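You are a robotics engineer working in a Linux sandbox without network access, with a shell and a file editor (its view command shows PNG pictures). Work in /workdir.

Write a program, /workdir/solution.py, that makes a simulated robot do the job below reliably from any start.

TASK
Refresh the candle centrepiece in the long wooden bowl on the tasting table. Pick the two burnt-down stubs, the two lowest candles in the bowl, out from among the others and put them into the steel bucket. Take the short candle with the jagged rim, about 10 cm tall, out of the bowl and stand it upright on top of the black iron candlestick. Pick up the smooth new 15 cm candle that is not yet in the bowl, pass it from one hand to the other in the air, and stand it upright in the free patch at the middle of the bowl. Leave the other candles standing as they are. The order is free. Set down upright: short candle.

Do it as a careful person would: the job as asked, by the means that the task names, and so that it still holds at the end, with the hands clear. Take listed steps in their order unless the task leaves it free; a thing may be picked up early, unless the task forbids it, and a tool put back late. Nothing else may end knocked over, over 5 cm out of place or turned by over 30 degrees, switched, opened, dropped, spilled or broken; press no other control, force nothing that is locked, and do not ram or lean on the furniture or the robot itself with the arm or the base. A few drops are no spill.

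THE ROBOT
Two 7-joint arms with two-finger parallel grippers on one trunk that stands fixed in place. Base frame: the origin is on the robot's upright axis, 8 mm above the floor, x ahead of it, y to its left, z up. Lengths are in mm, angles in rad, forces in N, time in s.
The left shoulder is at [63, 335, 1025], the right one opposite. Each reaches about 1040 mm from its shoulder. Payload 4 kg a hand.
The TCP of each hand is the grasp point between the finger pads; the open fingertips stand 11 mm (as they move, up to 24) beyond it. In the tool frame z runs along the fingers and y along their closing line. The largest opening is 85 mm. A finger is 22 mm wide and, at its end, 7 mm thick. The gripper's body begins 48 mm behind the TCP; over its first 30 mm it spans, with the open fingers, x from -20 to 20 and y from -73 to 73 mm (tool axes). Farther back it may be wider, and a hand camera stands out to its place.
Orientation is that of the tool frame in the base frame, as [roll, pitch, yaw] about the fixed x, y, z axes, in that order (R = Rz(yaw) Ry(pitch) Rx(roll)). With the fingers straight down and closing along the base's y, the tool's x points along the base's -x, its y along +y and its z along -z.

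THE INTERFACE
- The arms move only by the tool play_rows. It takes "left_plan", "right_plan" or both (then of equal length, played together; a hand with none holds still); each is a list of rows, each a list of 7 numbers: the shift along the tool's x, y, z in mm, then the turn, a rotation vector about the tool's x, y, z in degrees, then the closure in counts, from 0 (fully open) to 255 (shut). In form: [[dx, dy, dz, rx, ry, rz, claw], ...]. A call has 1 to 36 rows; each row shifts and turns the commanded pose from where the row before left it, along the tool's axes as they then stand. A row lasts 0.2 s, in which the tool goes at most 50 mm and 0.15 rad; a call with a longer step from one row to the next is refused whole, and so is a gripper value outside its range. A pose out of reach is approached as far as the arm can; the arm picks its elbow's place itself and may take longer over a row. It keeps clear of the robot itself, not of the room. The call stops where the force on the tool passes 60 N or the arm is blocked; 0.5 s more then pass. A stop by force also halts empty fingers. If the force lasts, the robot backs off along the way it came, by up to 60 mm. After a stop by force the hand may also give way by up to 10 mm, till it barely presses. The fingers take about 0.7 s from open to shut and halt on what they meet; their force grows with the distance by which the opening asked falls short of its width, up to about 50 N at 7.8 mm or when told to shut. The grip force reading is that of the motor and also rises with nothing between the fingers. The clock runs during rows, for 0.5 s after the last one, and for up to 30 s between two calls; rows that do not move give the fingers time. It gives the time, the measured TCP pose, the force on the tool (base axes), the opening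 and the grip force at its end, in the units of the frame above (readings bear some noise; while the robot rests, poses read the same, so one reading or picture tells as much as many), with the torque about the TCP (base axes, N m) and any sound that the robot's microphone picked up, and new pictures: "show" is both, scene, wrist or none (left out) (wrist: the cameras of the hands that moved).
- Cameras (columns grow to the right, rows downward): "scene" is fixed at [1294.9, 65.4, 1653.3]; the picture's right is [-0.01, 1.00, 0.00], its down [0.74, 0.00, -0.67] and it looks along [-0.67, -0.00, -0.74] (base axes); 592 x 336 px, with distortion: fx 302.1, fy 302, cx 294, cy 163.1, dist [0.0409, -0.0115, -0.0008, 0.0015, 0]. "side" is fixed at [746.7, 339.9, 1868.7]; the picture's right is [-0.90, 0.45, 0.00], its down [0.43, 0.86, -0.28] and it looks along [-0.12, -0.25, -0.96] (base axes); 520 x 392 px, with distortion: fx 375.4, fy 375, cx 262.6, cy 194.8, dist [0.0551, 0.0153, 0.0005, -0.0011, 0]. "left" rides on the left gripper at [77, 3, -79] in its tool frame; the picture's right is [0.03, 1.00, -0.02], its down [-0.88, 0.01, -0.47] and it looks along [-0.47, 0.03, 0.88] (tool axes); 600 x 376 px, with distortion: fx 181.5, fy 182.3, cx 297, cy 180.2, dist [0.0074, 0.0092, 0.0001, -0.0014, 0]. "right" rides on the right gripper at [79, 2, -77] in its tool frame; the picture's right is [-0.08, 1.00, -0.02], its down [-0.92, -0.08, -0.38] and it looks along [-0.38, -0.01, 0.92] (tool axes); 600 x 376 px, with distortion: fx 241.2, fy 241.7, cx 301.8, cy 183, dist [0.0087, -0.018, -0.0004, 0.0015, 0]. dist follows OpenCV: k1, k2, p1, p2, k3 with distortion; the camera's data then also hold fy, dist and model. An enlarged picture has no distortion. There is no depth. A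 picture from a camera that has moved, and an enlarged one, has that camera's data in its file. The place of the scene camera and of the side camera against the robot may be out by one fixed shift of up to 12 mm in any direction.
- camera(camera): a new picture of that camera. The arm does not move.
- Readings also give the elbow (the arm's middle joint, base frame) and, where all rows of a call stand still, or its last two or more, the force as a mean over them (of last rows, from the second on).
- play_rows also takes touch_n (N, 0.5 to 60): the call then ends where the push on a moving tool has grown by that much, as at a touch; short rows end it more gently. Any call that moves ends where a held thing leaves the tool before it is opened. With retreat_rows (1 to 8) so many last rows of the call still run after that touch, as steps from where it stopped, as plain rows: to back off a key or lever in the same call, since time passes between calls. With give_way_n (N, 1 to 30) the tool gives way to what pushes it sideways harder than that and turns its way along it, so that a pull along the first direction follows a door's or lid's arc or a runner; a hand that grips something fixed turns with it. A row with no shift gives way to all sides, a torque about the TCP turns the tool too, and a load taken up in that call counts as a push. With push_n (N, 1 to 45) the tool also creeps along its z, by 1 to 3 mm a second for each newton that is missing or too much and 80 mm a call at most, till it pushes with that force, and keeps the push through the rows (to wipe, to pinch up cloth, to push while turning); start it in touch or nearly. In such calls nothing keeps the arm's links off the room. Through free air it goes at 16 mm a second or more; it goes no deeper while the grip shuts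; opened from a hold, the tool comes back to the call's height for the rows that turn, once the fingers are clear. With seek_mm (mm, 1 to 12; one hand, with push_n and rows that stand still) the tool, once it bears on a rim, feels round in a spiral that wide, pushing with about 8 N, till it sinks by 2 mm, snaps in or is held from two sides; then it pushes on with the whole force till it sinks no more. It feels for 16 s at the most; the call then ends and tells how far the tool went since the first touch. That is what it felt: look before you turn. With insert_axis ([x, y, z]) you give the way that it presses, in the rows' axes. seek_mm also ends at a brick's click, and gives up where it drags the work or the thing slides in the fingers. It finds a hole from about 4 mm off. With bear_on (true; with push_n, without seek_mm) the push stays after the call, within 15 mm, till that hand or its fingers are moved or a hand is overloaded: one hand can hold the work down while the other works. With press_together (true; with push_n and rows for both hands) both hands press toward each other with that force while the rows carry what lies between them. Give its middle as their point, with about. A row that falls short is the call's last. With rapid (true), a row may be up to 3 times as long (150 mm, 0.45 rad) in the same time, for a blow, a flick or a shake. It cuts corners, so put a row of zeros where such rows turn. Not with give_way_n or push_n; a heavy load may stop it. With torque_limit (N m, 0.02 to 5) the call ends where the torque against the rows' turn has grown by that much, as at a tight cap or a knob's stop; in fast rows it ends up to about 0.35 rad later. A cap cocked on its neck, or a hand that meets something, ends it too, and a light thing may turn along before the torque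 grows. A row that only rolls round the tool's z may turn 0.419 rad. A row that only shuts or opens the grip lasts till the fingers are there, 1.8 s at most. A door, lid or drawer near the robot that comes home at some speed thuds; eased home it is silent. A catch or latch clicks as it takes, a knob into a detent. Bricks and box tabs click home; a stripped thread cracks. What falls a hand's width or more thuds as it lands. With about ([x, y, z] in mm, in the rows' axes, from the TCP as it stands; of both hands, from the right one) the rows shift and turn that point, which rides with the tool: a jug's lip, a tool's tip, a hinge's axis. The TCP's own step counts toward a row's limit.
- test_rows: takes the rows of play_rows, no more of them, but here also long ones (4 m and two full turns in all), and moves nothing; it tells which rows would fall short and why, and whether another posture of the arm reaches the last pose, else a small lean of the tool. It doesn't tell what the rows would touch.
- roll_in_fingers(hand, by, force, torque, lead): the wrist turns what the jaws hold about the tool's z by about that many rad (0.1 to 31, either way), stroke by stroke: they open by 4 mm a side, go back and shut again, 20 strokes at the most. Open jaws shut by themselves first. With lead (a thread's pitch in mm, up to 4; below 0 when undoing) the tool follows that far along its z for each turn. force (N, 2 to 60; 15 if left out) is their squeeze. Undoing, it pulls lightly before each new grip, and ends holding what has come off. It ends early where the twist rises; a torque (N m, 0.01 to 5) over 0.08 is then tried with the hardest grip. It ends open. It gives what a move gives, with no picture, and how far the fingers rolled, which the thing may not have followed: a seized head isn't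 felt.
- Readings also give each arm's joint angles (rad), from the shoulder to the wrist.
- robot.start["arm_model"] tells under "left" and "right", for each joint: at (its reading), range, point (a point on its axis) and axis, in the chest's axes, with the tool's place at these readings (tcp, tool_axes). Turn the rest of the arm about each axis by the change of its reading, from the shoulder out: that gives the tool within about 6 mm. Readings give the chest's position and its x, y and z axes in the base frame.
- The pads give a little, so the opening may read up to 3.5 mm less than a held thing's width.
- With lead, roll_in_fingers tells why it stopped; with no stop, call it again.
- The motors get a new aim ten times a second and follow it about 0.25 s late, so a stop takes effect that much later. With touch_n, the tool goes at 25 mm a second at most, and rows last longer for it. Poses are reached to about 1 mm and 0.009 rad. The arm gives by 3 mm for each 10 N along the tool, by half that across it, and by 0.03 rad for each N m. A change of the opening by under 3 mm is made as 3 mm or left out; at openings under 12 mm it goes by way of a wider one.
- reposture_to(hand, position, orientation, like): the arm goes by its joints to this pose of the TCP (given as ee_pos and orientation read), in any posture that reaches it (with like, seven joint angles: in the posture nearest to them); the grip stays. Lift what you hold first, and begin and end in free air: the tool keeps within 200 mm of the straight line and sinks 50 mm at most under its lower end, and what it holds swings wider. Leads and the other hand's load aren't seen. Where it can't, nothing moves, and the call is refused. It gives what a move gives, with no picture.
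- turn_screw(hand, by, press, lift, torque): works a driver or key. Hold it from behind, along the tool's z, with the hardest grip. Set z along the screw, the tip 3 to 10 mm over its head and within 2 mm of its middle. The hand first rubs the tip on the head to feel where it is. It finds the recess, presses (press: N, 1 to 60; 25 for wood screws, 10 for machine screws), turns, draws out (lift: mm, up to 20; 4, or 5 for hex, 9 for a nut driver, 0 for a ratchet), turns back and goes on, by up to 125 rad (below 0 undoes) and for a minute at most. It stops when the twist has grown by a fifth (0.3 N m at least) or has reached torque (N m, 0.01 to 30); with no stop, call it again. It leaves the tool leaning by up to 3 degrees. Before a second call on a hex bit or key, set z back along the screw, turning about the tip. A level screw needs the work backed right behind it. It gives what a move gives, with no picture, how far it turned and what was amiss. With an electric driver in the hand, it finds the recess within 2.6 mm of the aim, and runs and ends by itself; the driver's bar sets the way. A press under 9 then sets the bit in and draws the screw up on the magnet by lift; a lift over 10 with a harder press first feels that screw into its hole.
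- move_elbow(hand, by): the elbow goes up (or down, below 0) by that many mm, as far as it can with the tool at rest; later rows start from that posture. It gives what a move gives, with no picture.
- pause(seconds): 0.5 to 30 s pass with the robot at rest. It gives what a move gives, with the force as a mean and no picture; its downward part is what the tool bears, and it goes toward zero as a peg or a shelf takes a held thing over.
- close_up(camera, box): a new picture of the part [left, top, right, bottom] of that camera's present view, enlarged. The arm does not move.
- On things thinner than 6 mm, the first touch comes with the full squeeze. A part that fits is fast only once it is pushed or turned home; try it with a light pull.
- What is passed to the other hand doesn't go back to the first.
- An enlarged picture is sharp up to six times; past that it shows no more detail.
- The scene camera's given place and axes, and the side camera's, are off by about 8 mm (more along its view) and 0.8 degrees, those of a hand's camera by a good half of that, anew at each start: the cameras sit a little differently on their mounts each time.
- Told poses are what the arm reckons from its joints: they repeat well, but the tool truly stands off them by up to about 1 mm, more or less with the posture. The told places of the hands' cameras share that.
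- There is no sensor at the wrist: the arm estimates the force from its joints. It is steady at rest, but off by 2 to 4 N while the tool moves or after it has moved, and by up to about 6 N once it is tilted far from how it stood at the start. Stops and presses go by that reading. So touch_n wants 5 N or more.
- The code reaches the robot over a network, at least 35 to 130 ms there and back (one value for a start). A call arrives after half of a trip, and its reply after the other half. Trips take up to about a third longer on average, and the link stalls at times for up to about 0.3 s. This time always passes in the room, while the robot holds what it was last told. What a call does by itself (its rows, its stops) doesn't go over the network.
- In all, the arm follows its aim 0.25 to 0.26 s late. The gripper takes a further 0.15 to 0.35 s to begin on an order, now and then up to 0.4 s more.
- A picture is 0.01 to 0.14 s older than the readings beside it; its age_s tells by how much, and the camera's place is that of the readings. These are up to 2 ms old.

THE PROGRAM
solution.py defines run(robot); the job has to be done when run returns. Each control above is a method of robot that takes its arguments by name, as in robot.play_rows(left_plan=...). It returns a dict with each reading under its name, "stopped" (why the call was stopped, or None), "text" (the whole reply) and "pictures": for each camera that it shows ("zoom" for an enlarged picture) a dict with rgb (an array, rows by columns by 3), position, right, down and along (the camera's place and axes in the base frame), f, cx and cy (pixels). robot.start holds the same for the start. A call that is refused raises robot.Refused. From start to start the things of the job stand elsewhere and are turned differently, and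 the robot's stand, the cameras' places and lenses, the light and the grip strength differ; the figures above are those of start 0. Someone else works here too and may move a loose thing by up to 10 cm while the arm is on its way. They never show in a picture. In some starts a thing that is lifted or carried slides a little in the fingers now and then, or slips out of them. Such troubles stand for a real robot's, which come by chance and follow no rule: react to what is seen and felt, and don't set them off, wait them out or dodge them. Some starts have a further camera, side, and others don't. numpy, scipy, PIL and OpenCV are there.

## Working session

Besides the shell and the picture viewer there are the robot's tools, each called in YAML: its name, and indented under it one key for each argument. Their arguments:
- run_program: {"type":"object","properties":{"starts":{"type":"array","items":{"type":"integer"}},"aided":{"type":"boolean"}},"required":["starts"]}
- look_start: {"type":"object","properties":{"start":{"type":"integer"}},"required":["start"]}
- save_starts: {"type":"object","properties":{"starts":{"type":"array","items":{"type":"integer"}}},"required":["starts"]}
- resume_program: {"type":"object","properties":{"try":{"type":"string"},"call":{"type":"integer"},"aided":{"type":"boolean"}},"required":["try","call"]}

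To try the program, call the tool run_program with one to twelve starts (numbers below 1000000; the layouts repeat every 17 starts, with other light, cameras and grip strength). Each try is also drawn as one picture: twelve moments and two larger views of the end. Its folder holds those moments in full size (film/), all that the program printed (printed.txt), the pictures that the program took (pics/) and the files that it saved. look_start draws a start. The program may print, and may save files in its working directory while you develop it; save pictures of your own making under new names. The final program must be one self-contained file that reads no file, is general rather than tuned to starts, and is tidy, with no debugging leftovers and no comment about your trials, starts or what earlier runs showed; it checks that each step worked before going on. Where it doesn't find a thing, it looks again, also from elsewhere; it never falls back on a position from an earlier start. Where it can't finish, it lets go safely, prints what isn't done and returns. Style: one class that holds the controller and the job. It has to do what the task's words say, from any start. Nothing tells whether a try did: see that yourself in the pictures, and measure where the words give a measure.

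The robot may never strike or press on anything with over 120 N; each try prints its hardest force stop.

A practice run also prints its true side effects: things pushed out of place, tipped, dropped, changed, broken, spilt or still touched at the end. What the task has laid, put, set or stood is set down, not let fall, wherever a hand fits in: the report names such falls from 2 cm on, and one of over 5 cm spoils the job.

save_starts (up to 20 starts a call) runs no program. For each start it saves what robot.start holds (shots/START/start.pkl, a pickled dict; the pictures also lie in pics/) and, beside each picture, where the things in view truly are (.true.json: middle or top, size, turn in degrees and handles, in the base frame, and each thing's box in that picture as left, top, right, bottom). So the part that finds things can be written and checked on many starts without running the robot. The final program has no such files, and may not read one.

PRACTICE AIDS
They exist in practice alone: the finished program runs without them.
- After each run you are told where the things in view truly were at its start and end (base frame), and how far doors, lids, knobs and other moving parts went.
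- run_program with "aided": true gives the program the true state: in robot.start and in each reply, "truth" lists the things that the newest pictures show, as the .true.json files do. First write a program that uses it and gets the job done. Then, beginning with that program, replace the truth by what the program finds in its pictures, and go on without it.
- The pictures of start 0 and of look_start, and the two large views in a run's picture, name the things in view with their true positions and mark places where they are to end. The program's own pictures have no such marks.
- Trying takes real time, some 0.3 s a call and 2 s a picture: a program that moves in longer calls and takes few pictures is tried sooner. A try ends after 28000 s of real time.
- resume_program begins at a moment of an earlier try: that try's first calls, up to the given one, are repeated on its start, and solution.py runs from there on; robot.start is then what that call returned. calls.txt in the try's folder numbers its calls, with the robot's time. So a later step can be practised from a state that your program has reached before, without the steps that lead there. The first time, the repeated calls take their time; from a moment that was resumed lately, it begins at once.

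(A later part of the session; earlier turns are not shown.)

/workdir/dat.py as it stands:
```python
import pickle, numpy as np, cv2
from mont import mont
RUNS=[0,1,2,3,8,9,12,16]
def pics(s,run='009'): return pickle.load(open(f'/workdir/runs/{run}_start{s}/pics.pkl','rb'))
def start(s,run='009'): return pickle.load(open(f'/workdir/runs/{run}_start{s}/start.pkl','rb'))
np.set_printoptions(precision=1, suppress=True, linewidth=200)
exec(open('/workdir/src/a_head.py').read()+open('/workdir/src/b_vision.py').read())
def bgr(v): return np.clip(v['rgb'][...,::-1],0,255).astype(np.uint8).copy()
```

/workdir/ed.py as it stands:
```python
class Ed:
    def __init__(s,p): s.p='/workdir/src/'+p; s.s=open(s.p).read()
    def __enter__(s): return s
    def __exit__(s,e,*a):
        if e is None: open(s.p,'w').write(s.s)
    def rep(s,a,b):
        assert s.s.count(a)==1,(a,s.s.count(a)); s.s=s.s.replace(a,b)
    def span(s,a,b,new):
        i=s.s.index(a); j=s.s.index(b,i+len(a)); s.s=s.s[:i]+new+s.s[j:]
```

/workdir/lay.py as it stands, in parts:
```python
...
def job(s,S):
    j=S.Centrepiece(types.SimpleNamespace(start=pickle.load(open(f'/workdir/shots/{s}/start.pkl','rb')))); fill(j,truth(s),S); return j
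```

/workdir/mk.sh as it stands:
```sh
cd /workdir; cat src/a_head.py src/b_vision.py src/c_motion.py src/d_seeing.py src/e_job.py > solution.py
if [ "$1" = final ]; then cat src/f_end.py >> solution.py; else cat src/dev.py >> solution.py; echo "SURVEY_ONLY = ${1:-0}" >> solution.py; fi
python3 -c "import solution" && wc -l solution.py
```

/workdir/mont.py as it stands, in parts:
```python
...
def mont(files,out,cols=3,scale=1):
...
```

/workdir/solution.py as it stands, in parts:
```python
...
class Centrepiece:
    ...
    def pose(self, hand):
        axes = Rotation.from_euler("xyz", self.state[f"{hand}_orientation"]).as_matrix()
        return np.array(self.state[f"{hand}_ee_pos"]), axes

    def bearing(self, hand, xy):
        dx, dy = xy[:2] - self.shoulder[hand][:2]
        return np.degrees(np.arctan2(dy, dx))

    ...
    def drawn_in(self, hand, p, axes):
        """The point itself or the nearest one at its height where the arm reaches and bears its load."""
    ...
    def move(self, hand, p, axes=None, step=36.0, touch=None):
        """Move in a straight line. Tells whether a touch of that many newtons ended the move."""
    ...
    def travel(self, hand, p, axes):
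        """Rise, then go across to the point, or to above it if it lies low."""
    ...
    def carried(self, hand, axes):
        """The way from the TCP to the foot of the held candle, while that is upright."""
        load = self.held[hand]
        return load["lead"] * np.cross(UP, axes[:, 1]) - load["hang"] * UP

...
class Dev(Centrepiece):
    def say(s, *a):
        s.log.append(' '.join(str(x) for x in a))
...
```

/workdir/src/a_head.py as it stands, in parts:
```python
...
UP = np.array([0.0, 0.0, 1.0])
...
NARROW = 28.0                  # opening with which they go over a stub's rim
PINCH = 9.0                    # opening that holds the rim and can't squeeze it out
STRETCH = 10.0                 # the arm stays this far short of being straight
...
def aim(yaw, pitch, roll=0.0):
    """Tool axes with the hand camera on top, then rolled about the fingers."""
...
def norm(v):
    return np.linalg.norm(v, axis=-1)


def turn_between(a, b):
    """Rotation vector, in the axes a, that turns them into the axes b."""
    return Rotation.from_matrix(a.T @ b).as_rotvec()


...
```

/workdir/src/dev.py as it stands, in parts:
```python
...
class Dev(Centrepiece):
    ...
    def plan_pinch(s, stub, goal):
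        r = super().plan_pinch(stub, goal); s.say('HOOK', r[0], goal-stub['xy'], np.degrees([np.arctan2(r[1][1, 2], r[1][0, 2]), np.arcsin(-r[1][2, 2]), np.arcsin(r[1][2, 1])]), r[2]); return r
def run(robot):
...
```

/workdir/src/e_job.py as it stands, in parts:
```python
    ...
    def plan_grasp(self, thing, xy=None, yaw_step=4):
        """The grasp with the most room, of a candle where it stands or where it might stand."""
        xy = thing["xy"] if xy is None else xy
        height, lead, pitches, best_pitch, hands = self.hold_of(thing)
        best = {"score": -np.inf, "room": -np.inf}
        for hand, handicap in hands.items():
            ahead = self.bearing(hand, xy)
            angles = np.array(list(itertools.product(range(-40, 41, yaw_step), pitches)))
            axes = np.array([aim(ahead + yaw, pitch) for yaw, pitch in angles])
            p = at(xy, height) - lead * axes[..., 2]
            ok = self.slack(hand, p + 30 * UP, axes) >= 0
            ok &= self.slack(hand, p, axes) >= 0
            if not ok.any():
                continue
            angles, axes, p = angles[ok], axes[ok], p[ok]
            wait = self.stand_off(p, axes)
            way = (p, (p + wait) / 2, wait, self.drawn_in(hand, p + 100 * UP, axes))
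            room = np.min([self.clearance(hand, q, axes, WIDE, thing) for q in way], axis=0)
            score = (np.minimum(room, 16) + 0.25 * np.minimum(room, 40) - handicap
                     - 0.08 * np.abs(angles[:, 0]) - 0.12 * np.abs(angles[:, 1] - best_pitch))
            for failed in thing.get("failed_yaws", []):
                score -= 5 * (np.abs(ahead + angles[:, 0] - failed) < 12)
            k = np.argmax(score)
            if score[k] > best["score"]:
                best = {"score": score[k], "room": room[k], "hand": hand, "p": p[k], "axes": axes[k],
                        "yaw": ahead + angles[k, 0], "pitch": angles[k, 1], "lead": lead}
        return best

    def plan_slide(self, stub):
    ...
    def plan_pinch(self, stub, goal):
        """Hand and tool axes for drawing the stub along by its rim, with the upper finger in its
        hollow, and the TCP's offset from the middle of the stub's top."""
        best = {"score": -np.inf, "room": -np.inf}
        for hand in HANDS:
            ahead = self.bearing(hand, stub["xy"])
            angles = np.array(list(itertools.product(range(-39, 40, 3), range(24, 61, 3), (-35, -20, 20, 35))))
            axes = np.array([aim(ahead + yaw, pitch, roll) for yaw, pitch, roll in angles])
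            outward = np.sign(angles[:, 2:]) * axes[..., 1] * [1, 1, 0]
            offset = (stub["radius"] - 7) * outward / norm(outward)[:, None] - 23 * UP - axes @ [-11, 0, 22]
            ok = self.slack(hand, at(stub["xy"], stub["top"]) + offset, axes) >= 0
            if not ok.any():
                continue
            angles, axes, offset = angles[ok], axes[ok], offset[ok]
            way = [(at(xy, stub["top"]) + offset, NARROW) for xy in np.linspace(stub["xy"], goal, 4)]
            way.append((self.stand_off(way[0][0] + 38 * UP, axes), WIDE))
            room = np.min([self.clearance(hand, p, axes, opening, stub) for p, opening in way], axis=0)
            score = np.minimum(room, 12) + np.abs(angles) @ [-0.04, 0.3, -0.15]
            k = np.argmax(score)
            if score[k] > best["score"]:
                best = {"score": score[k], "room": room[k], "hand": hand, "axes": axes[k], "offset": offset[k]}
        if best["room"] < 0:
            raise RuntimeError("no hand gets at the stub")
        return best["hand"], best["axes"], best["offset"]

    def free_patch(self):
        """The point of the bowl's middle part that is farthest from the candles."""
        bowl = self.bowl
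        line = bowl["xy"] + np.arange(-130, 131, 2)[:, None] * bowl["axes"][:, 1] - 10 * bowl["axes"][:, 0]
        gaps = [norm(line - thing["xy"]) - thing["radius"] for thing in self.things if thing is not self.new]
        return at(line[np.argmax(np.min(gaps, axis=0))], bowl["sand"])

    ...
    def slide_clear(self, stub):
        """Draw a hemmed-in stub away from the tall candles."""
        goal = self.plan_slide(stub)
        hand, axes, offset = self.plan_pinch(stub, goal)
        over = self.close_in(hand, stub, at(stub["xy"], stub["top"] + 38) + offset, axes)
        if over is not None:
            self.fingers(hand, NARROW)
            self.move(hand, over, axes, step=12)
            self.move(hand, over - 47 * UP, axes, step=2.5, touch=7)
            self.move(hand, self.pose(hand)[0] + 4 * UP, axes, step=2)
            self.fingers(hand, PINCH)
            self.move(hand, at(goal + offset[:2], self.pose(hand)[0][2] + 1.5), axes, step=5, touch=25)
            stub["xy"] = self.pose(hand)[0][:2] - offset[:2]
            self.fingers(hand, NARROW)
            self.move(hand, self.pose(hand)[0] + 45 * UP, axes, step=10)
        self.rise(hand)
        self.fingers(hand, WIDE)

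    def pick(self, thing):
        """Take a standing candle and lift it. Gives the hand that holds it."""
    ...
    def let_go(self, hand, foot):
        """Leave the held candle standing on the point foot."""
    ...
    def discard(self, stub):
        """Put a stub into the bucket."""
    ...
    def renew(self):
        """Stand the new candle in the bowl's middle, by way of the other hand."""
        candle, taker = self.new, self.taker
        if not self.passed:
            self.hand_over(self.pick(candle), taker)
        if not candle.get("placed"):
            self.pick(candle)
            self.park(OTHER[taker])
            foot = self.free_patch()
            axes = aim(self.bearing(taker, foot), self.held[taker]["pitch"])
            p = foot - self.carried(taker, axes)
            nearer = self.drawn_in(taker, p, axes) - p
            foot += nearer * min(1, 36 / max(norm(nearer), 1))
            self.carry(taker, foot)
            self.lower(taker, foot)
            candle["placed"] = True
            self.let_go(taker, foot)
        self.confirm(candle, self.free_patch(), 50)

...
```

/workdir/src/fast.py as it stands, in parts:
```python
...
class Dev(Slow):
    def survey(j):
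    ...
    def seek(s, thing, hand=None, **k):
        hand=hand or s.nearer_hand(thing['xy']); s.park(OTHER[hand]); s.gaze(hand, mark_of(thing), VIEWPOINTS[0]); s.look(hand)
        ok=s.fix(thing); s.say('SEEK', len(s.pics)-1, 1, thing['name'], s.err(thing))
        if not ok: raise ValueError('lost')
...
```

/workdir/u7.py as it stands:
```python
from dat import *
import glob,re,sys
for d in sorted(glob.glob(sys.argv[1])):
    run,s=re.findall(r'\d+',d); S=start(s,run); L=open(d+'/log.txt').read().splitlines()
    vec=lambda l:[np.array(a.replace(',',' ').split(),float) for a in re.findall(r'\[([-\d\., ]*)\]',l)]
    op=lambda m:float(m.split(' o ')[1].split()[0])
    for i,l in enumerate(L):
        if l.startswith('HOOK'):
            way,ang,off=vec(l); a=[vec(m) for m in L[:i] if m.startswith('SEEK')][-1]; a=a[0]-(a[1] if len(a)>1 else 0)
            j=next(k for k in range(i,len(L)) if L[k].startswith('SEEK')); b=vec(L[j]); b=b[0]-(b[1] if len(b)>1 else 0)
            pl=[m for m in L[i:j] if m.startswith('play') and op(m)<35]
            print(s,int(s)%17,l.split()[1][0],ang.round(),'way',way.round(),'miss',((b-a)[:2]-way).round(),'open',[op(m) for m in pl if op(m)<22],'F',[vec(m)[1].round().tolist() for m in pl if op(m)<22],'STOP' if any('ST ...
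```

```bash
cd /workdir && python3 - <<'EOF'
from ed import Ed
with Ed('a_head.py') as e:
    e.rep("PINCH = 9.0   ","PINCH = 10.0  ")
with Ed('e_job.py') as e:
    e.rep("- 23 * UP - axes @","- 22 * UP - axes @")
    e.rep('''over - 47 * UP, axes, step=2.5, touch=7)
            self.move(hand, self.pose(hand)[0] + 4 * UP, axes, step=2)
''','''over - 38 * UP, axes, step=2.5, touch=9)
''')
    e.rep("[2] + 1.5), axes, step=5, touch=25","[2] + 3), axes, step=5, touch=25")
EOF
cat > src/stress.py <<'EOF'

Fast = Dev
class Dev(Fast):
    def plan_slide(s, stub): return stub['xy']+s.way
    def plan_pinch(s, stub, goal):
        R=aim(*s.ang); o=np.sign(s.ang[2])*R[:,1]*[1,1,0]; o=31*o/norm(o)-22*UP-R@[-11,0,22]
        s.say('HOOK','right',goal-stub['xy'],np.array(s.ang,float),o); return 'right',R,o
    def hold_of(s,t):
        r=super().hold_of(t); return (*r[:4],{'right':0}) if getattr(s,'way',None) is not None else r
    def run(s):
        s.survey(); A,B=s.stubs; s.discard(B); s.seek(A)
        s.way=np.array([-95.,35]); s.ang=(2,45,-20); s.slide_clear(A)
        far=s.free_patch()+[50,-15,0]; low=s.rng.random()<0.5
        for k in range(15):
            h=s.pick(A); yaw=[t for t in s.tr if 'stub' in t['name'] and t['centre'][0]>750][0]['yaw']
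            s.ang=(s.bearing(h,far)+s.rng.uniform(-8,8),s.rng.choice([27,33,39,45]),s.rng.choice([-20,-35]))
            az=(s.ang[0]+105-yaw)%360; d=np.clip((az-s.rng.uniform(235,300)+180)%360-180,-40,40) if low else -24
            a=np.radians(s.ang[0]+s.rng.uniform(145,175)); s.way=90*np.array([np.cos(a),np.sin(a)])
            R=s.pose(h)[1]; R=Rotation.from_rotvec(np.radians(d)*UP).as_matrix()@R; p=far-s.carried(h,R); p=s.drawn_in(h,p,R)
            s.travel(h,p,R); s.move(h,s.drawn_in(h,p+20*UP,R),R,step=20); s.move(h,p,R,step=4,touch=7); s.let_go(h,p+s.carried(h,R))
            s.seek(A); s.slide_clear(A)
        s.seek(A)
EOF
sh mk.sh 0 && cat src/fast.py src/stress.py >> solution.py
```

```text
1110 solution.py
```

run_program:
  starts: [100,23,101,32,49,40]
  aided: true

```text
start 100: the program ran to its end; ended at 941 s after 425 calls; force stops 0; side effects: candle was pushed out of place; picture: runs/017_start100/film.png
truly, at the start (base frame, mm): candle stub middle [891.0, -76.0, 841.0], turned 142.0 degrees; steel spittoon middle [589.0, 231.0, 842.0], turned -179.0 degrees; candle stub middle [978.0, -121.0, 837.0], turned -100.0 degrees; short ragged candle middle [948.0, 16.0, 863.0], turned -172.0 degrees; iron candlestick middle [592.0, -34.0, 867.0], turned 172.0 degrees; new pillar candle middle [567.0, -297.0, 841.0], turned -169.0 degrees; dough bowl's middle top [910.0, -362.0, 811.0], turned 176.0 degrees
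truly, at the end (base frame, mm): candle stub middle [573.0, 231.0, 800.0], turned 143.0 degrees; steel spittoon middle [589.0, 231.0, 842.0], turned -179.0 degrees; candle stub middle [792.0, -322.0, 855.0], turned -165.0 degrees; short ragged candle middle [948.0, 16.0, 863.0], turned -172.0 degrees; iron candlestick middle [592.0, -34.0, 867.0], turned 172.0 degrees; new pillar candle middle [564.0, -297.0, 841.0], turned -168.0 degrees; dough bowl's middle top [910.0, -362.0, 811.0], turned 176.0 degrees; long wooden dough bowl middle [907.0, -402.0, 808.0], turned 176.0 degrees; tall thick candle middle [862.0, -164.0, 891.0], turned 152.0 degrees; tall pillar candle middle [954.0, -484.0, 905.0], turned 176.0 degrees; short thick candle middle [893.0, -547.0, 873.0], turned 176.0 degrees; tapestry table runner middle [922.0, -510.0, 767.0], its own corners [[1202.0, 892.0, 767.0], [844.0, 917.0, 767.0], [643.0, -1911.0, 767.0], [1001.0, -1935.0, 767.0]], 100% lying open; tall dripped candle middle [1005.0, -227.0, 904.0], turned 176.0 degrees; slim pillar candle middle [859.0, -686.0, 881.0], turned 176.0 degrees; tall ragged candle middle [955.0, -761.0, 887.0], turned 176.0 degrees
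FAIL the right arm fell short of its aim

start 23: the program ran to its end; ended at 1353 s after 639 calls; force stops 0; side effects: candle was pushed out of place; picture: runs/017_start23/film.png
truly, at the start (base frame, mm): candle stub middle [874.0, -74.0, 838.0], turned 97.0 degrees; steel spittoon middle [596.0, 210.0, 839.0], turned 175.0 degrees; candle stub middle [976.0, -134.0, 834.0], turned -169.0 degrees; short ragged candle middle [936.0, 13.0, 861.0], turned 175.0 degrees; iron candlestick middle [578.0, -43.0, 864.0], turned -174.0 degrees; new pillar candle middle [558.0, -297.0, 838.0], turned 161.0 degrees; dough bowl's middle top [898.0, -374.0, 808.0], turned 175.0 degrees
truly, at the end (base frame, mm): candle stub middle [579.0, 214.0, 797.0], turned 74.0 degrees; steel spittoon middle [596.0, 210.0, 839.0], turned 175.0 degrees; candle stub middle [852.0, -336.0, 834.0], turned -86.0 degrees; short ragged candle middle [936.0, 11.0, 860.0], turned 176.0 degrees; iron candlestick middle [578.0, -43.0, 864.0], turned -174.0 degrees; new pillar candle middle [558.0, -297.0, 838.0], turned 161.0 degrees; dough bowl's middle top [898.0, -374.0, 808.0], turned 175.0 degrees; tall thick candle middle [842.0, -184.0, 888.0], turned 127.0 degrees; tall dripped candle middle [996.0, -241.0, 901.0], turned 175.0 degrees; long wooden dough bowl middle [894.0, -414.0, 805.0], turned 175.0 degrees; tall pillar candle middle [939.0, -497.0, 902.0], turned 175.0 degrees

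start 101: the program ran to its end; ended at 815 s after 378 calls; force stops 1, the hardest at 60 N; side effects: none; picture: runs/017_start101/film.png
truly, at the start (base frame, mm): candle stub middle [924.0, -175.0, 837.0], turned -162.0 degrees; steel spittoon middle [659.0, 112.0, 838.0], turned -179.0 degrees; candle stub middle [1003.0, -228.0, 833.0], turned -111.0 degrees; short ragged candle middle [982.0, -88.0, 859.0], turned 123.0 degrees; iron candlestick middle [614.0, -150.0, 863.0], turned -178.0 degrees; new pillar candle middle [604.0, -409.0, 837.0], turned -177.0 degrees; dough bowl's middle top [944.0, -473.0, 807.0], turned 177.0 degrees
truly, at the end (base frame, mm): candle stub middle [640.0, 118.0, 796.0], turned -157.0 degrees; steel spittoon middle [657.0, 113.0, 838.0], turned -179.0 degrees; candle stub middle [956.0, -473.0, 833.0], turned 157.0 degrees; short ragged candle middle [979.0, -86.0, 859.0], turned 121.0 degrees; iron candlestick middle [614.0, -150.0, 863.0], turned -178.0 degrees; new pillar candle middle [604.0, -409.0, 837.0], turned -177.0 degrees; dough bowl's middle top [945.0, -473.0, 807.0], turned 177.0 degrees; tall thick candle middle [930.0, -323.0, 887.0], turned -172.0 degrees; long wooden dough bowl middle [943.0, -512.0, 804.0], turned 177.0 degrees; tall dripped candle middle [1038.0, -337.0, 900.0], turned 177.0 degrees; tall pillar candle middle [990.0, -595.0, 901.0], turned 177.0 degrees; short thick candle middle [929.0, -658.0, 869.0], turned 177.0 degrees; tapestry table runner middle [957.0, -622.0, 763.0], its own corners [[1225.0, 784.0, 763.0], [866.0, 805.0, 763.0], [690.0, -2024.0, 763.0], [1049.0, -2046.0, 763.0]], 100% lying open; slim pillar candle middle [896.0, -798.0, 877.0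], turned 177.0 degrees; tall ragged candle middle [993.0, -871.0, 883.0], turned 177.0 degrees
FAIL the right arm was stopped in row 10 (right hand): the force on the tool passed its limit at 60 N (the readings are from after the stop); the commanded pose is now the measured one

start 32: the program ran to its end; ended at 373 s after 173 calls; force stops 0; side effects: none; picture: runs/017_start32/film.png
truly, at the start (base frame, mm): candle stub middle [891.0, -76.0, 841.0], turned 142.0 degrees; steel spittoon middle [589.0, 231.0, 842.0], turned -179.0 degrees; candle stub middle [978.0, -121.0, 837.0], turned -100.0 degrees; short ragged candle middle [948.0, 16.0, 863.0], turned -172.0 degrees; iron candlestick middle [592.0, -34.0, 867.0], turned 172.0 degrees; new pillar candle middle [567.0, -297.0, 841.0], turned -169.0 degrees; dough bowl's middle top [910.0, -362.0, 811.0], turned 176.0 degrees
truly, at the end (base frame, mm): candle stub middle [575.0, 234.0, 800.0], turned 148.0 degrees; steel spittoon middle [592.0, 231.0, 842.0], turned -179.0 degrees; candle stub middle [901.0, -340.0, 845.0], turned -136.0 degrees; short ragged candle middle [948.0, 16.0, 863.0], turned -172.0 degrees; iron candlestick middle [592.0, -34.0, 867.0], turned 172.0 degrees; new pillar candle middle [567.0, -297.0, 841.0], turned -169.0 degrees; dough bowl's middle top [910.0, -362.0, 811.0], turned 176.0 degrees; tall thick candle middle [879.0, -210.0, 891.0], turned 169.0 degrees; tall dripped candle middle [1005.0, -227.0, 904.0], turned 176.0 degrees; long wooden dough bowl middle [907.0, -402.0, 808.0], turned 176.0 degrees; tall pillar candle middle [954.0, -484.0, 905.0], turned 176.0 degrees
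FAIL lost

start 49: the program ran to its end; ended at 1422 s after 671 calls; force stops 0; side effects: none; picture: runs/017_start49/film.png
truly, at the start (base frame, mm): candle stub middle [891.0, -76.0, 841.0], turned 142.0 degrees; steel spittoon middle [589.0, 231.0, 842.0], turned -179.0 degrees; candle stub middle [978.0, -121.0, 837.0], turned -100.0 degrees; short ragged candle middle [948.0, 16.0, 863.0], turned -172.0 degrees; iron candlestick middle [592.0, -34.0, 867.0], turned 172.0 degrees; new pillar candle middle [567.0, -297.0, 841.0], turned -169.0 degrees; dough bowl's middle top [910.0, -362.0, 811.0], turned 176.0 degrees
truly, at the end (base frame, mm): candle stub middle [583.0, 229.0, 800.0], turned 150.0 degrees; steel spittoon middle [589.0, 231.0, 842.0], turned -179.0 degrees; candle stub middle [868.0, -327.0, 837.0], turned -129.0 degrees; short ragged candle middle [948.0, 16.0, 863.0], turned -172.0 degrees; iron candlestick middle [592.0, -34.0, 867.0], turned 172.0 degrees; new pillar candle middle [567.0, -297.0, 841.0], turned -169.0 degrees; dough bowl's middle top [910.0, -362.0, 811.0], turned 176.0 degrees; tall thick candle middle [874.0, -194.0, 891.0], turned 157.0 degrees; tall dripped candle middle [1005.0, -227.0, 904.0], turned 176.0 degrees; long wooden dough bowl middle [907.0, -402.0, 808.0], turned 176.0 degrees; tall pillar candle middle [954.0, -484.0, 905.0], turned 176.0 degrees

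start 40: the program ran to its end; ended at 83 s after 30 calls; force stops 0; side effects: the hand isn't clear of candle; picture: runs/017_start40/film.png
truly, at the start (base frame, mm): candle stub middle [874.0, -74.0, 838.0], turned 97.0 degrees; steel spittoon middle [596.0, 210.0, 839.0], turned 175.0 degrees; candle stub middle [976.0, -134.0, 834.0], turned -169.0 degrees; short ragged candle middle [936.0, 12.0, 860.0], turned 175.0 degrees; iron candlestick middle [578.0, -43.0, 864.0], turned -174.0 degrees; new pillar candle middle [558.0, -297.0, 838.0], turned 161.0 degrees; dough bowl's middle top [898.0, -374.0, 808.0], turned 175.0 degrees
truly, at the end (base frame, mm): candle stub middle [879.0, -101.0, 838.0], turned 99.0 degrees; steel spittoon middle [596.0, 210.0, 839.0], turned 175.0 degrees; candle stub middle [976.0, -134.0, 834.0], turned -169.0 degrees; short ragged candle middle [936.0, 12.0, 860.0], turned 175.0 degrees; iron candlestick middle [578.0, -43.0, 864.0], turned -174.0 degrees; new pillar candle middle [558.0, -297.0, 838.0], turned 161.0 degrees; dough bowl's middle top [898.0, -374.0, 808.0], turned 175.0 degrees; tall thick candle middle [876.0, -221.0, 888.0], turned 175.0 degrees; tall dripped candle middle [996.0, -241.0, 901.0], turned 175.0 degrees; long wooden dough bowl middle [894.0, -414.0, 805.0], turned 175.0 degrees; tall pillar candle middle [939.0, -497.0, 902.0], turned 175.0 degrees; tapestry table runner middle [906.0, -523.0, 764.0], its own corners [[1218.0, 874.0, 764.0], [860.0, 906.0, 764.0], [596.0, -1916.0, 764.0], [954.0, -1949.0, 764.0]], 100% lying open
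FAIL the stub slipped out of the left hand
```

```bash
cd /workdir && cat > u10.py <<'EOF'
import sys,re
R=[]
for l in sys.stdin:
    m=re.search(r"^(\d+) \d+ \w \[([^]]*)\].*miss \[([^]]*)\] open \[([^]]*)\].*\((\d+), [^,]*, 'az', (\d+), 'z', (-?\d+)",l)
    if not m: print('??',l[:120]); continue
    a=[int(float(x)) for x in m[2].split()]; miss=int(sum(float(x)**2 for x in m[3].split())**.5)
    R.append((a[2],int(m[6]),f"{m[6]}:p{a[1]} m{miss} t{m[5]} o{'/'.join(str(int(float(x))) for x in m[4].split(','))}"))
for r in sorted(set(x[0] for x in R)): print('roll',r,' | '.join(x[2] for x in sorted(R) if x[0]==r))
EOF
python3 u7.py 'runs/017_*' | python3 u10.py
```

```text
roll -35 233:p33 m4 t1 o17/17 | 241:p27 m7 t11 o15/14 | 241:p45 m28 t16 o18/16 | 263:p45 m4 t0 o14/14 | 264:p39 m19 t2 o13/10 | 272:p39 m25 t30 o10/9 | 274:p45 m5 t2 o14/14 | 297:p39 m9 t1 o13/13 | 313:p27 m89 t0 o9/9
roll -20 199:p45 m2 t0 o17/11 | 217:p45 m3 t0 o11/11 | 229:p39 m9 t7 o13/12 | 231:p33 m21 t16 o15/13 | 235:p27 m39 t33 o17/14 | 236:p45 m2 t1 o16/16 | 242:p45 m4 t0 o21/18 | 270:p45 m7 t1 o13/13 | 287:p45 m5 t0 o12/12Traceback (most recent call last):
  File "/workdir/u7.py", line 10, in <module>
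    j=next(k for k in range(i,len(L)) if L[k].startswith('SEEK')); b=vec(L[j]); b=b[0]-(b[1] if len(b)>1 else 0)
StopIteration
```

```bash
cd /workdir && sed -i "s/j=next(k for k in range(i,len(L)) if L\[k\].startswith('SEEK')); b=/j=next((k for k in range(i,len(L)) if L[k].startswith('SEEK')),0)\n            if not j: continue\n            b=/" u7.py && python3 u7.py 'runs/017_*' | python3 u10.py; for s in 32 40 100 101; do echo; grep -B7 "^FAIL" runs/017_start$s/log.txt | sed 's/ q \[[^]]*\] [0-9]* / /;s/  */ /g;s/, /,/g' | cut -c1-100|head -7; done
```

```text
roll -35 5:p45 m9 t3 o13/13 | 26:p39 m4 t2 o17/17 | 39:p33 m5 t0 o18/18 | 61:p45 m4 t6 o15/14 | 93:p45 m3 t1 o18/15 | 122:p39 m4 t2 o17/17 | 146:p27 m5 t8 o14/13 | 176:p45 m6 t1 o15/15 | 198:p45 m1 t2 o16/16 | 206:p27 m1 t1 o14/14 | 225:p33 m3 t1 o17/17 | 233:p33 m4 t1 o17/17 | 238:p27 m5 t1 o18/18 | 241:p27 m7 t11 o15/14 | 241:p45 m28 t16 o18/16 | 260:p39 m3 t0 o13/13 | 263:p45 m4 t0 o14/14 | 264:p39 m19 t2 o13/10 | 272:p39 m25 t30 o10/9 | 274:p45 m5 t2 o14/14 | 279:p27 m44 t88 o8/8 | 297:p39 m9 t1 o13/13 | 313:p27 m89 t0 o9/9 | 352:p39 m8 t8 o12/12 | 358:p33 m4 t10 o13/13 | 359:p33 m8 t4 o15/15
roll -20 1:p45 m8 t0 o15/15 | 3:p39 m18 t0 o9/9 | 18:p33 m4 t0 o18/18 | 31:p39 m4 t0 o19/19 | 62:p45 m1 t0 o17/17 | 90:p39 m3 t0 o16/16 | 96:p33 m3 t0 o17/17 | 119:p27 m1 t1 o18/18 | 143:p33 m2 t2 o16/16 | 184:p27 m5 t2 o16/16 | 193:p45 m4 t6 o17/16 | 199:p45 m2 t0 o17/11 | 205:p45 m1 t0 o17/12 | 211:p45 m2 t0 o11/11 | 217:p45 m3 t0 o11/11 | 229:p39 m9 t7 o13/12 | 231:p33 m21 t16 o15/13 | 235:p27 m39 t33 o17/14 | 236:p45 m2 t1 o16/16 | 236:p45 m5 t7 o19/18 | 238:p45 m3 t1 o17/17 | 242:p45 m4 t0 o21/18 | 270:p45 m7 t1 o13/13 | 274:p45 m3 t0 o12/12 | 276:p45 m6 t0 o15/15 | 287:p45 m5 t0 o12/12 | 295:p33 m8 t0 o12/12 | 302:p45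 m12 t0 o13/13 | 312:p27 m9 t0 o14/14

DRAGGED 26 [(88,-136.0,'az',279,'z',-23)]
play r 362.1 [831.2,-291.7,861.5] o 28.3 F [-1.2,-1.3,-2.4] 
play r 364.7 [831.1,-291.7,906.5] o 28.3 F [-1.0,-0.6,-2.7] 
play r 367.6 [830.7,-291.5,1099.6] o 28.3 F [-0.3,-0.2,-2.8] 
play r 369.8 [830.7,-291.5,1099.3] o 85.1 F [-0.3,-0.4,-2.8] 
play r 373.0 [704.4,-198.4,1098.1] o 85.1 F [-1.0,-1.0,-0.7] 
SEEK 27 1 stub [ 854. -328.8 849.8] err [-47. 11.2 -32.2] tilt 88

play l 72.0 [832.2,-77.6,918.0] o 85.3 F [1.9,-0.5,-1.5] T 
play l 72.8 [832.2,-77.6,918.0] o 85.3 F [1.9,-0.5,-1.5] T 
play l 74.3 [841.7,-81.2,907.3] o 85.3 F [2.0,-0.3,-2.6] 
play l 77.9 [879.0,-101.4,852.9] o 85.3 F [2.5,0.4,-2.0] T 
play l 79.6 [879.0,-101.3,853.4] o 77.1 F [2.4,0.5,-2.2] 
play l 80.6 [878.5,-100.9,858.6] o 77.1 F [1.3,0.3,-3.0] 
play l 82.7 [878.9,-101.0,898.0] o 0.8 F [2.9,0.1,-2.0] STOP stopped in row 5 (left hand): the held 

play r 923.9 [866.1,-302.4,916.3] o 72.0 F [-1.5,0.7,0.0] 
play r 927.0 [835.8,-298.7,1098.3] o 72.0 F [-0.6,-1.1,-1.3] 
play r 930.2 [712.9,-308.3,1099.5] o 72.0 F [-1.6,-0.3,-0.6] 
play r 934.4 [780.8,-324.9,879.4] o 72.0 F [-4.5,-0.9,12.9] 
play r 935.8 [780.6,-325.2,880.2] o 72.0 F [-2.2,-1.3,3.6] T STOP stopped in row 3 (right hand): the
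play r 938.2 [780.5,-325.2,880.0] o 85.3 F [-0.6,-1.9,0.2] 
play r 940.5 [774.6,-360.1,926.7] o 85.3 F [-1.5,-0.3,-0.2] 

play r 800.7 [804.1,-343.4,1094.8] o 85.1 F [-0.2,0.8,-1.3] 
SEEK 59 1 stub [ 954.4 -469.4 844.1] err [-0.6 3.6 0.1] tilt 0
HOOK right [-73.9 51.4] [-16.2 39. -20. ] [-7.3 37.5 -0.1]
play r 803.5 [893.5,-416.4,1094.9] o 85.1 F [-1.8,2.1,-1.3] 
play r 810.0 [890.5,-418.9,956.0] o 85.1 F [-4.6,-0.7,0.0] T 
play r 811.9 [891.7,-416.1,954.6] o 28.0 F [-2.4,1.2,-1.8] 
play r 814.4 [944.2,-442.1,934.0] o 28.0 F [-1.7,2.1,1.0] STOP stopped in row 10 (right hand): the f
```

```bash
cd /workdir && python3 - <<'EOF'
from ed import Ed
with Ed('e_job.py') as e:
    e.rep('''        """Hand and tool axes for drawing the stub along by its rim, with the upper finger in its
        hollow, and the TCP's offset from the middle of the stub's top."""''','''        """A hold on the stub's rim, with the upper finger in its hollow, to draw it to the goal by.
        The offset is the TCP's from the middle of the stub's top."""''')
    e.rep('''                best = {"score": score[k], "room": room[k], "hand": hand, "axes": axes[k], "offset": offset[k]}
''','''                best = {"score": score[k], "room": room[k], "hand": hand, "axes": axes[k], "offset": offset[k],
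                        "firm": firm[k]}
''')
    e.rep('''            score = np.minimum(room, 12) + np.abs(angles) @ [-0.04, 0.3, -0.15]
''','''            firm = (angles[:, 1] >= 39) & (np.abs(angles[:, 2]) <= 20)
            score = np.minimum(room, 12) + 2 * np.minimum(room, 4) + np.abs(angles) @ [-0.04, 0.3, -0.15] + 2 * firm
''')
    e.rep('''        return best["hand"], best["axes"], best["offset"]
''','''        return best
''')
    e.rep('''        """Draw a hemmed-in stub away from the tall candles."""
        goal = self.plan_slide(stub)
        hand, axes, offset = self.plan_pinch(stub, goal)
''','''        """Draw a hemmed-in stub away from the tall candles: with a flat or slanting hold, by too
        short a way to tip it over."""
        goal = self.plan_slide(stub)
        pinch = self.plan_pinch(stub, goal)
        hand, axes, offset = pinch["hand"], pinch["axes"], pinch["offset"]
        if not pinch["firm"]:
            goal = stub["xy"] + capped(goal - stub["xy"], 35)
''')
    e.rep('''            nearer = self.drawn_in(taker, p, axes) - p
            foot += nearer * min(1, 36 / max(norm(nearer), 1))
''','''            foot += capped(self.drawn_in(taker, p, axes) - p, 36)
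''')
with Ed('a_head.py') as e:
    e.rep('''def turn_between(''','''def capped(v, length):
    return v * length / max(norm(v), length)


def turn_between(''')
with Ed('dev.py') as e:
    e.rep("r = super().plan_pinch(stub, goal); s.say","g = super().plan_pinch(stub, goal); r = g['hand'], g['axes'], g['offset']; s.say"); e.rep("goal-stub['xy'], np.degrees","capped(goal-stub['xy'], 200 if g['firm'] else 35), np.degrees"); e.rep("r[2]); return r","r[2], round(g['room'])); return g")
EOF
sh mk.sh 0; cat > u11.py <<'EOF'
from lay import *
import solution as S
from multiprocessing import Pool
def one(s):
    j=job(s,S); A,B=j.stubs; j.things=[t for t in j.things if t is not B]; out=[s]
    for k in range(6):
        g=j.plan_grasp(A)
        if g['room']>=9: out.append(f"grasp {g['hand'][0]} {g['room']:.0f}"); break
        goal=j.plan_slide(A); p=j.plan_pinch(A,goal); R=p['axes']; w=S.capped(goal-A['xy'],200 if p['firm'] else 35); A['xy']=A['xy']+w
        out.append(f"{p['hand'][0]}{np.degrees([np.arcsin(-R[2,2]),np.arcsin(R[2,1])]).round().astype(int)} room {p['room']:.0f} {w.round().astype(int)}")
    return out
for r in Pool(4).map(one,range(17)): print(*r)
EOF
python3 u11.py; grep -B6 "SEEK 86 0" runs/014_start103/log.txt | sed 's/  */ /g;s/, /,/g' | cut -c1-130; python3 - <<'EOF'
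from dat import *
mont([bgr(pics(s,r)[i]) for s,r,idx in ((111,'014',range(59,63)),(9,'013',range(57,61)),(21,'013',range(57,61))) for i in idx],'v/a.png',4,0.45)
EOF
```

```text
1119 solution.py
0 l[45 14] room 14 [-80  67] grasp l 30
1 r[36 28] room 10 [-31  16] r[42 15] room 14 [-43  12] grasp l 16
2 l[45 14] room 14 [-93  49] grasp l 27
3 r[36 28] room 5 [-34  10] r[39 15] room 14 [-66  35] grasp l 28
4 l[36 28] room 13 [-31  16] l[42 15] room 12 [-66  35] grasp l 23
5 l[36 16] room 11 [-34  10] l[45 14] room 14 [-72  21] grasp l 30
6 r[45 14] room 13 [-101   29] grasp l 22
7 l[ 39 -15] room 10 [-101   29] grasp l 17
8 l[48 13] room 10 [-101   29] grasp l 18
9 r[48 13] room 12 [-101   29] grasp r 23
10 r[42 15] room 13 [-93  49] grasp l 26
11 l[48 13] room 13 [-101   29] grasp l 25
12 r[42 15] room 10 [-93  49] grasp l 19
13 l[45 14] room 8 [-93  49] grasp l 17
14 l[54 12] room 14 [-93  49] grasp l 31
15 r[45 14] room 11 [-101   29] grasp l 25
16 r[45 14] room 13 [-93  49] grasp r 29
play r 560.0 [609.6,-18.0,1031.6] o 85.2 F [0.1,1.8,-1.3] q [0.5,0.4,-0.0,2.1,0.0,-0.5,-0.0] 1412 
play r 563.0 [545.1,-54.3,1064.1] o 85.2 F [0.4,2.4,-0.9] q [0.5,0.2,-0.0,2.3,0.0,-0.5,0.0] 1436 
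play r 565.4 [544.6,-54.2,1174.9] o 85.2 F [-0.2,1.8,-2.1] q [0.5,-0.0,-0.0,2.1,0.1,-0.1,-0.1] 1446 
play l 567.6 [555.3,274.4,1175.1] o 85.2 F [1.0,0.6,-1.6] q [-0.3,-0.0,-0.1,1.8,-0.8,0.8,1.2] 1446 
repo l 571.7 [500.5,640.2,1299.6] o 85.2 F [1.9,0.5,-1.8] q [-0.6,0.1,0.0,1.2,-0.0,1.2,0.0] 1444 
play r 573.3 [539.2,-42.7,1175.1] o 85.2 F [1.4,0.5,-1.7] q [0.5,-0.0,-0.1,2.0,0.0,0.0,-0.0] 1446 
SEEK 86 0 FAILED the right arm fell short of its aim [ 612.5 -9.8 1040.9]
```

View /workdir/v/a.png

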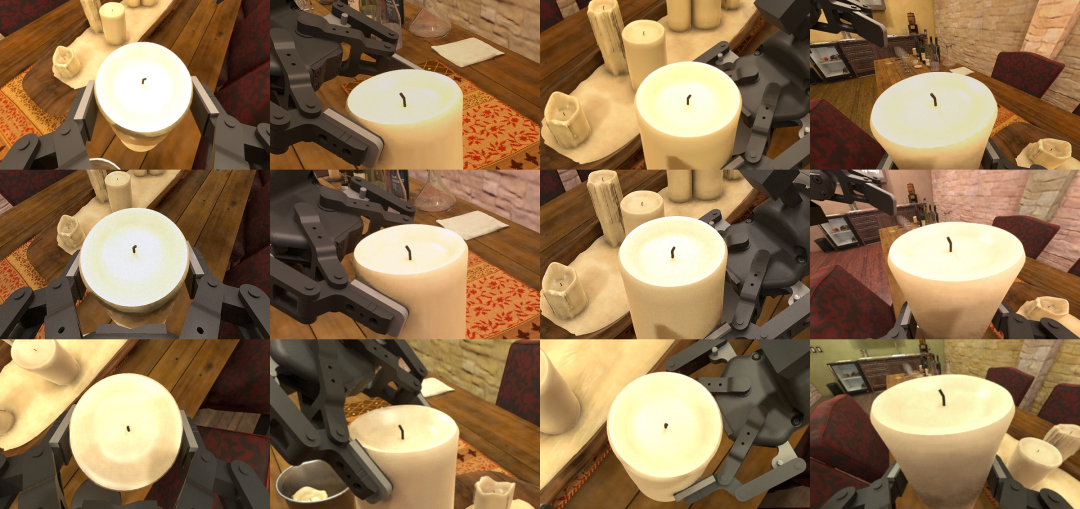

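```bash
cd /workdir && grep -n -E "^ *30[0-6]\b" runs/014_start103/calls.txt | cut -c1-250; grep -c repo runs/014_start10*/log.txt; python3 - <<'EOF'
from dat import *
mont([bgr(pics(s,r)[i]) for s,r,idx in ((16,'013',range(70,74)),(103,'014',range(84,88)),(108,'014',range(70,74))) for i in idx],'v/a.png',4,0.45)
EOF
grep -hE "^SIGHT.*candlestick" runs/014_*/log.txt | sed 's/.*candlestick//;s/\[[^]]*\] err//;s/tilt.*//;s/  */ /g' | tr '\n' ' '
```

```text
300:300 560.0 s play_rows
301:301 563.0 s play_rows
302:302 565.4 s play_rows
303:303 567.6 s play_rows
304:304 571.7 s reposture_to
305:305 571.8 s test_rows
306:306 573.3 s play_rows
runs/014_start100/log.txt:17
runs/014_start101/log.txt:12
runs/014_start102/log.txt:14
runs/014_start103/log.txt:21
runs/014_start104/log.txt:20
runs/014_start105/log.txt:60
runs/014_start106/log.txt:19
runs/014_start107/log.txt:20
runs/014_start108/log.txt:17
runs/014_start109/log.txt:16
 120 [-0.6 1.6 0.5]   10 [-0.3 -5.5 0.5]   120 [0.3 2.2 0.1]   10 [-0.6 1.3 0.1]   120 [ 0. -1.9 0.4]   10 [ 0.4 -2.8 0.4]   120 [ 0.6 0.8 -1.5]   10 [-1.5 6.2 -2.5]   120 [ 0.1 -2.6 2.6]   10 [ 0.4 -3.5 2.6]   120 [ 0.4 0.7 -1.6]   10 [-0.5 2.1 -1.6]   120 [ 0.4 -0.1 -0.6]   10 [-0.5 -1. -0.6]   120 [ 0.4 0.6 -0.5]   10 [-0.5 -0.3 -0.5]   120 [ 0.2 -0. 0.3]   10 [0.5 0.3 0.3]   120 [ 1.8 0.9 -1. ]   10 [ 0.9 -1.2 -1. ]  
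```

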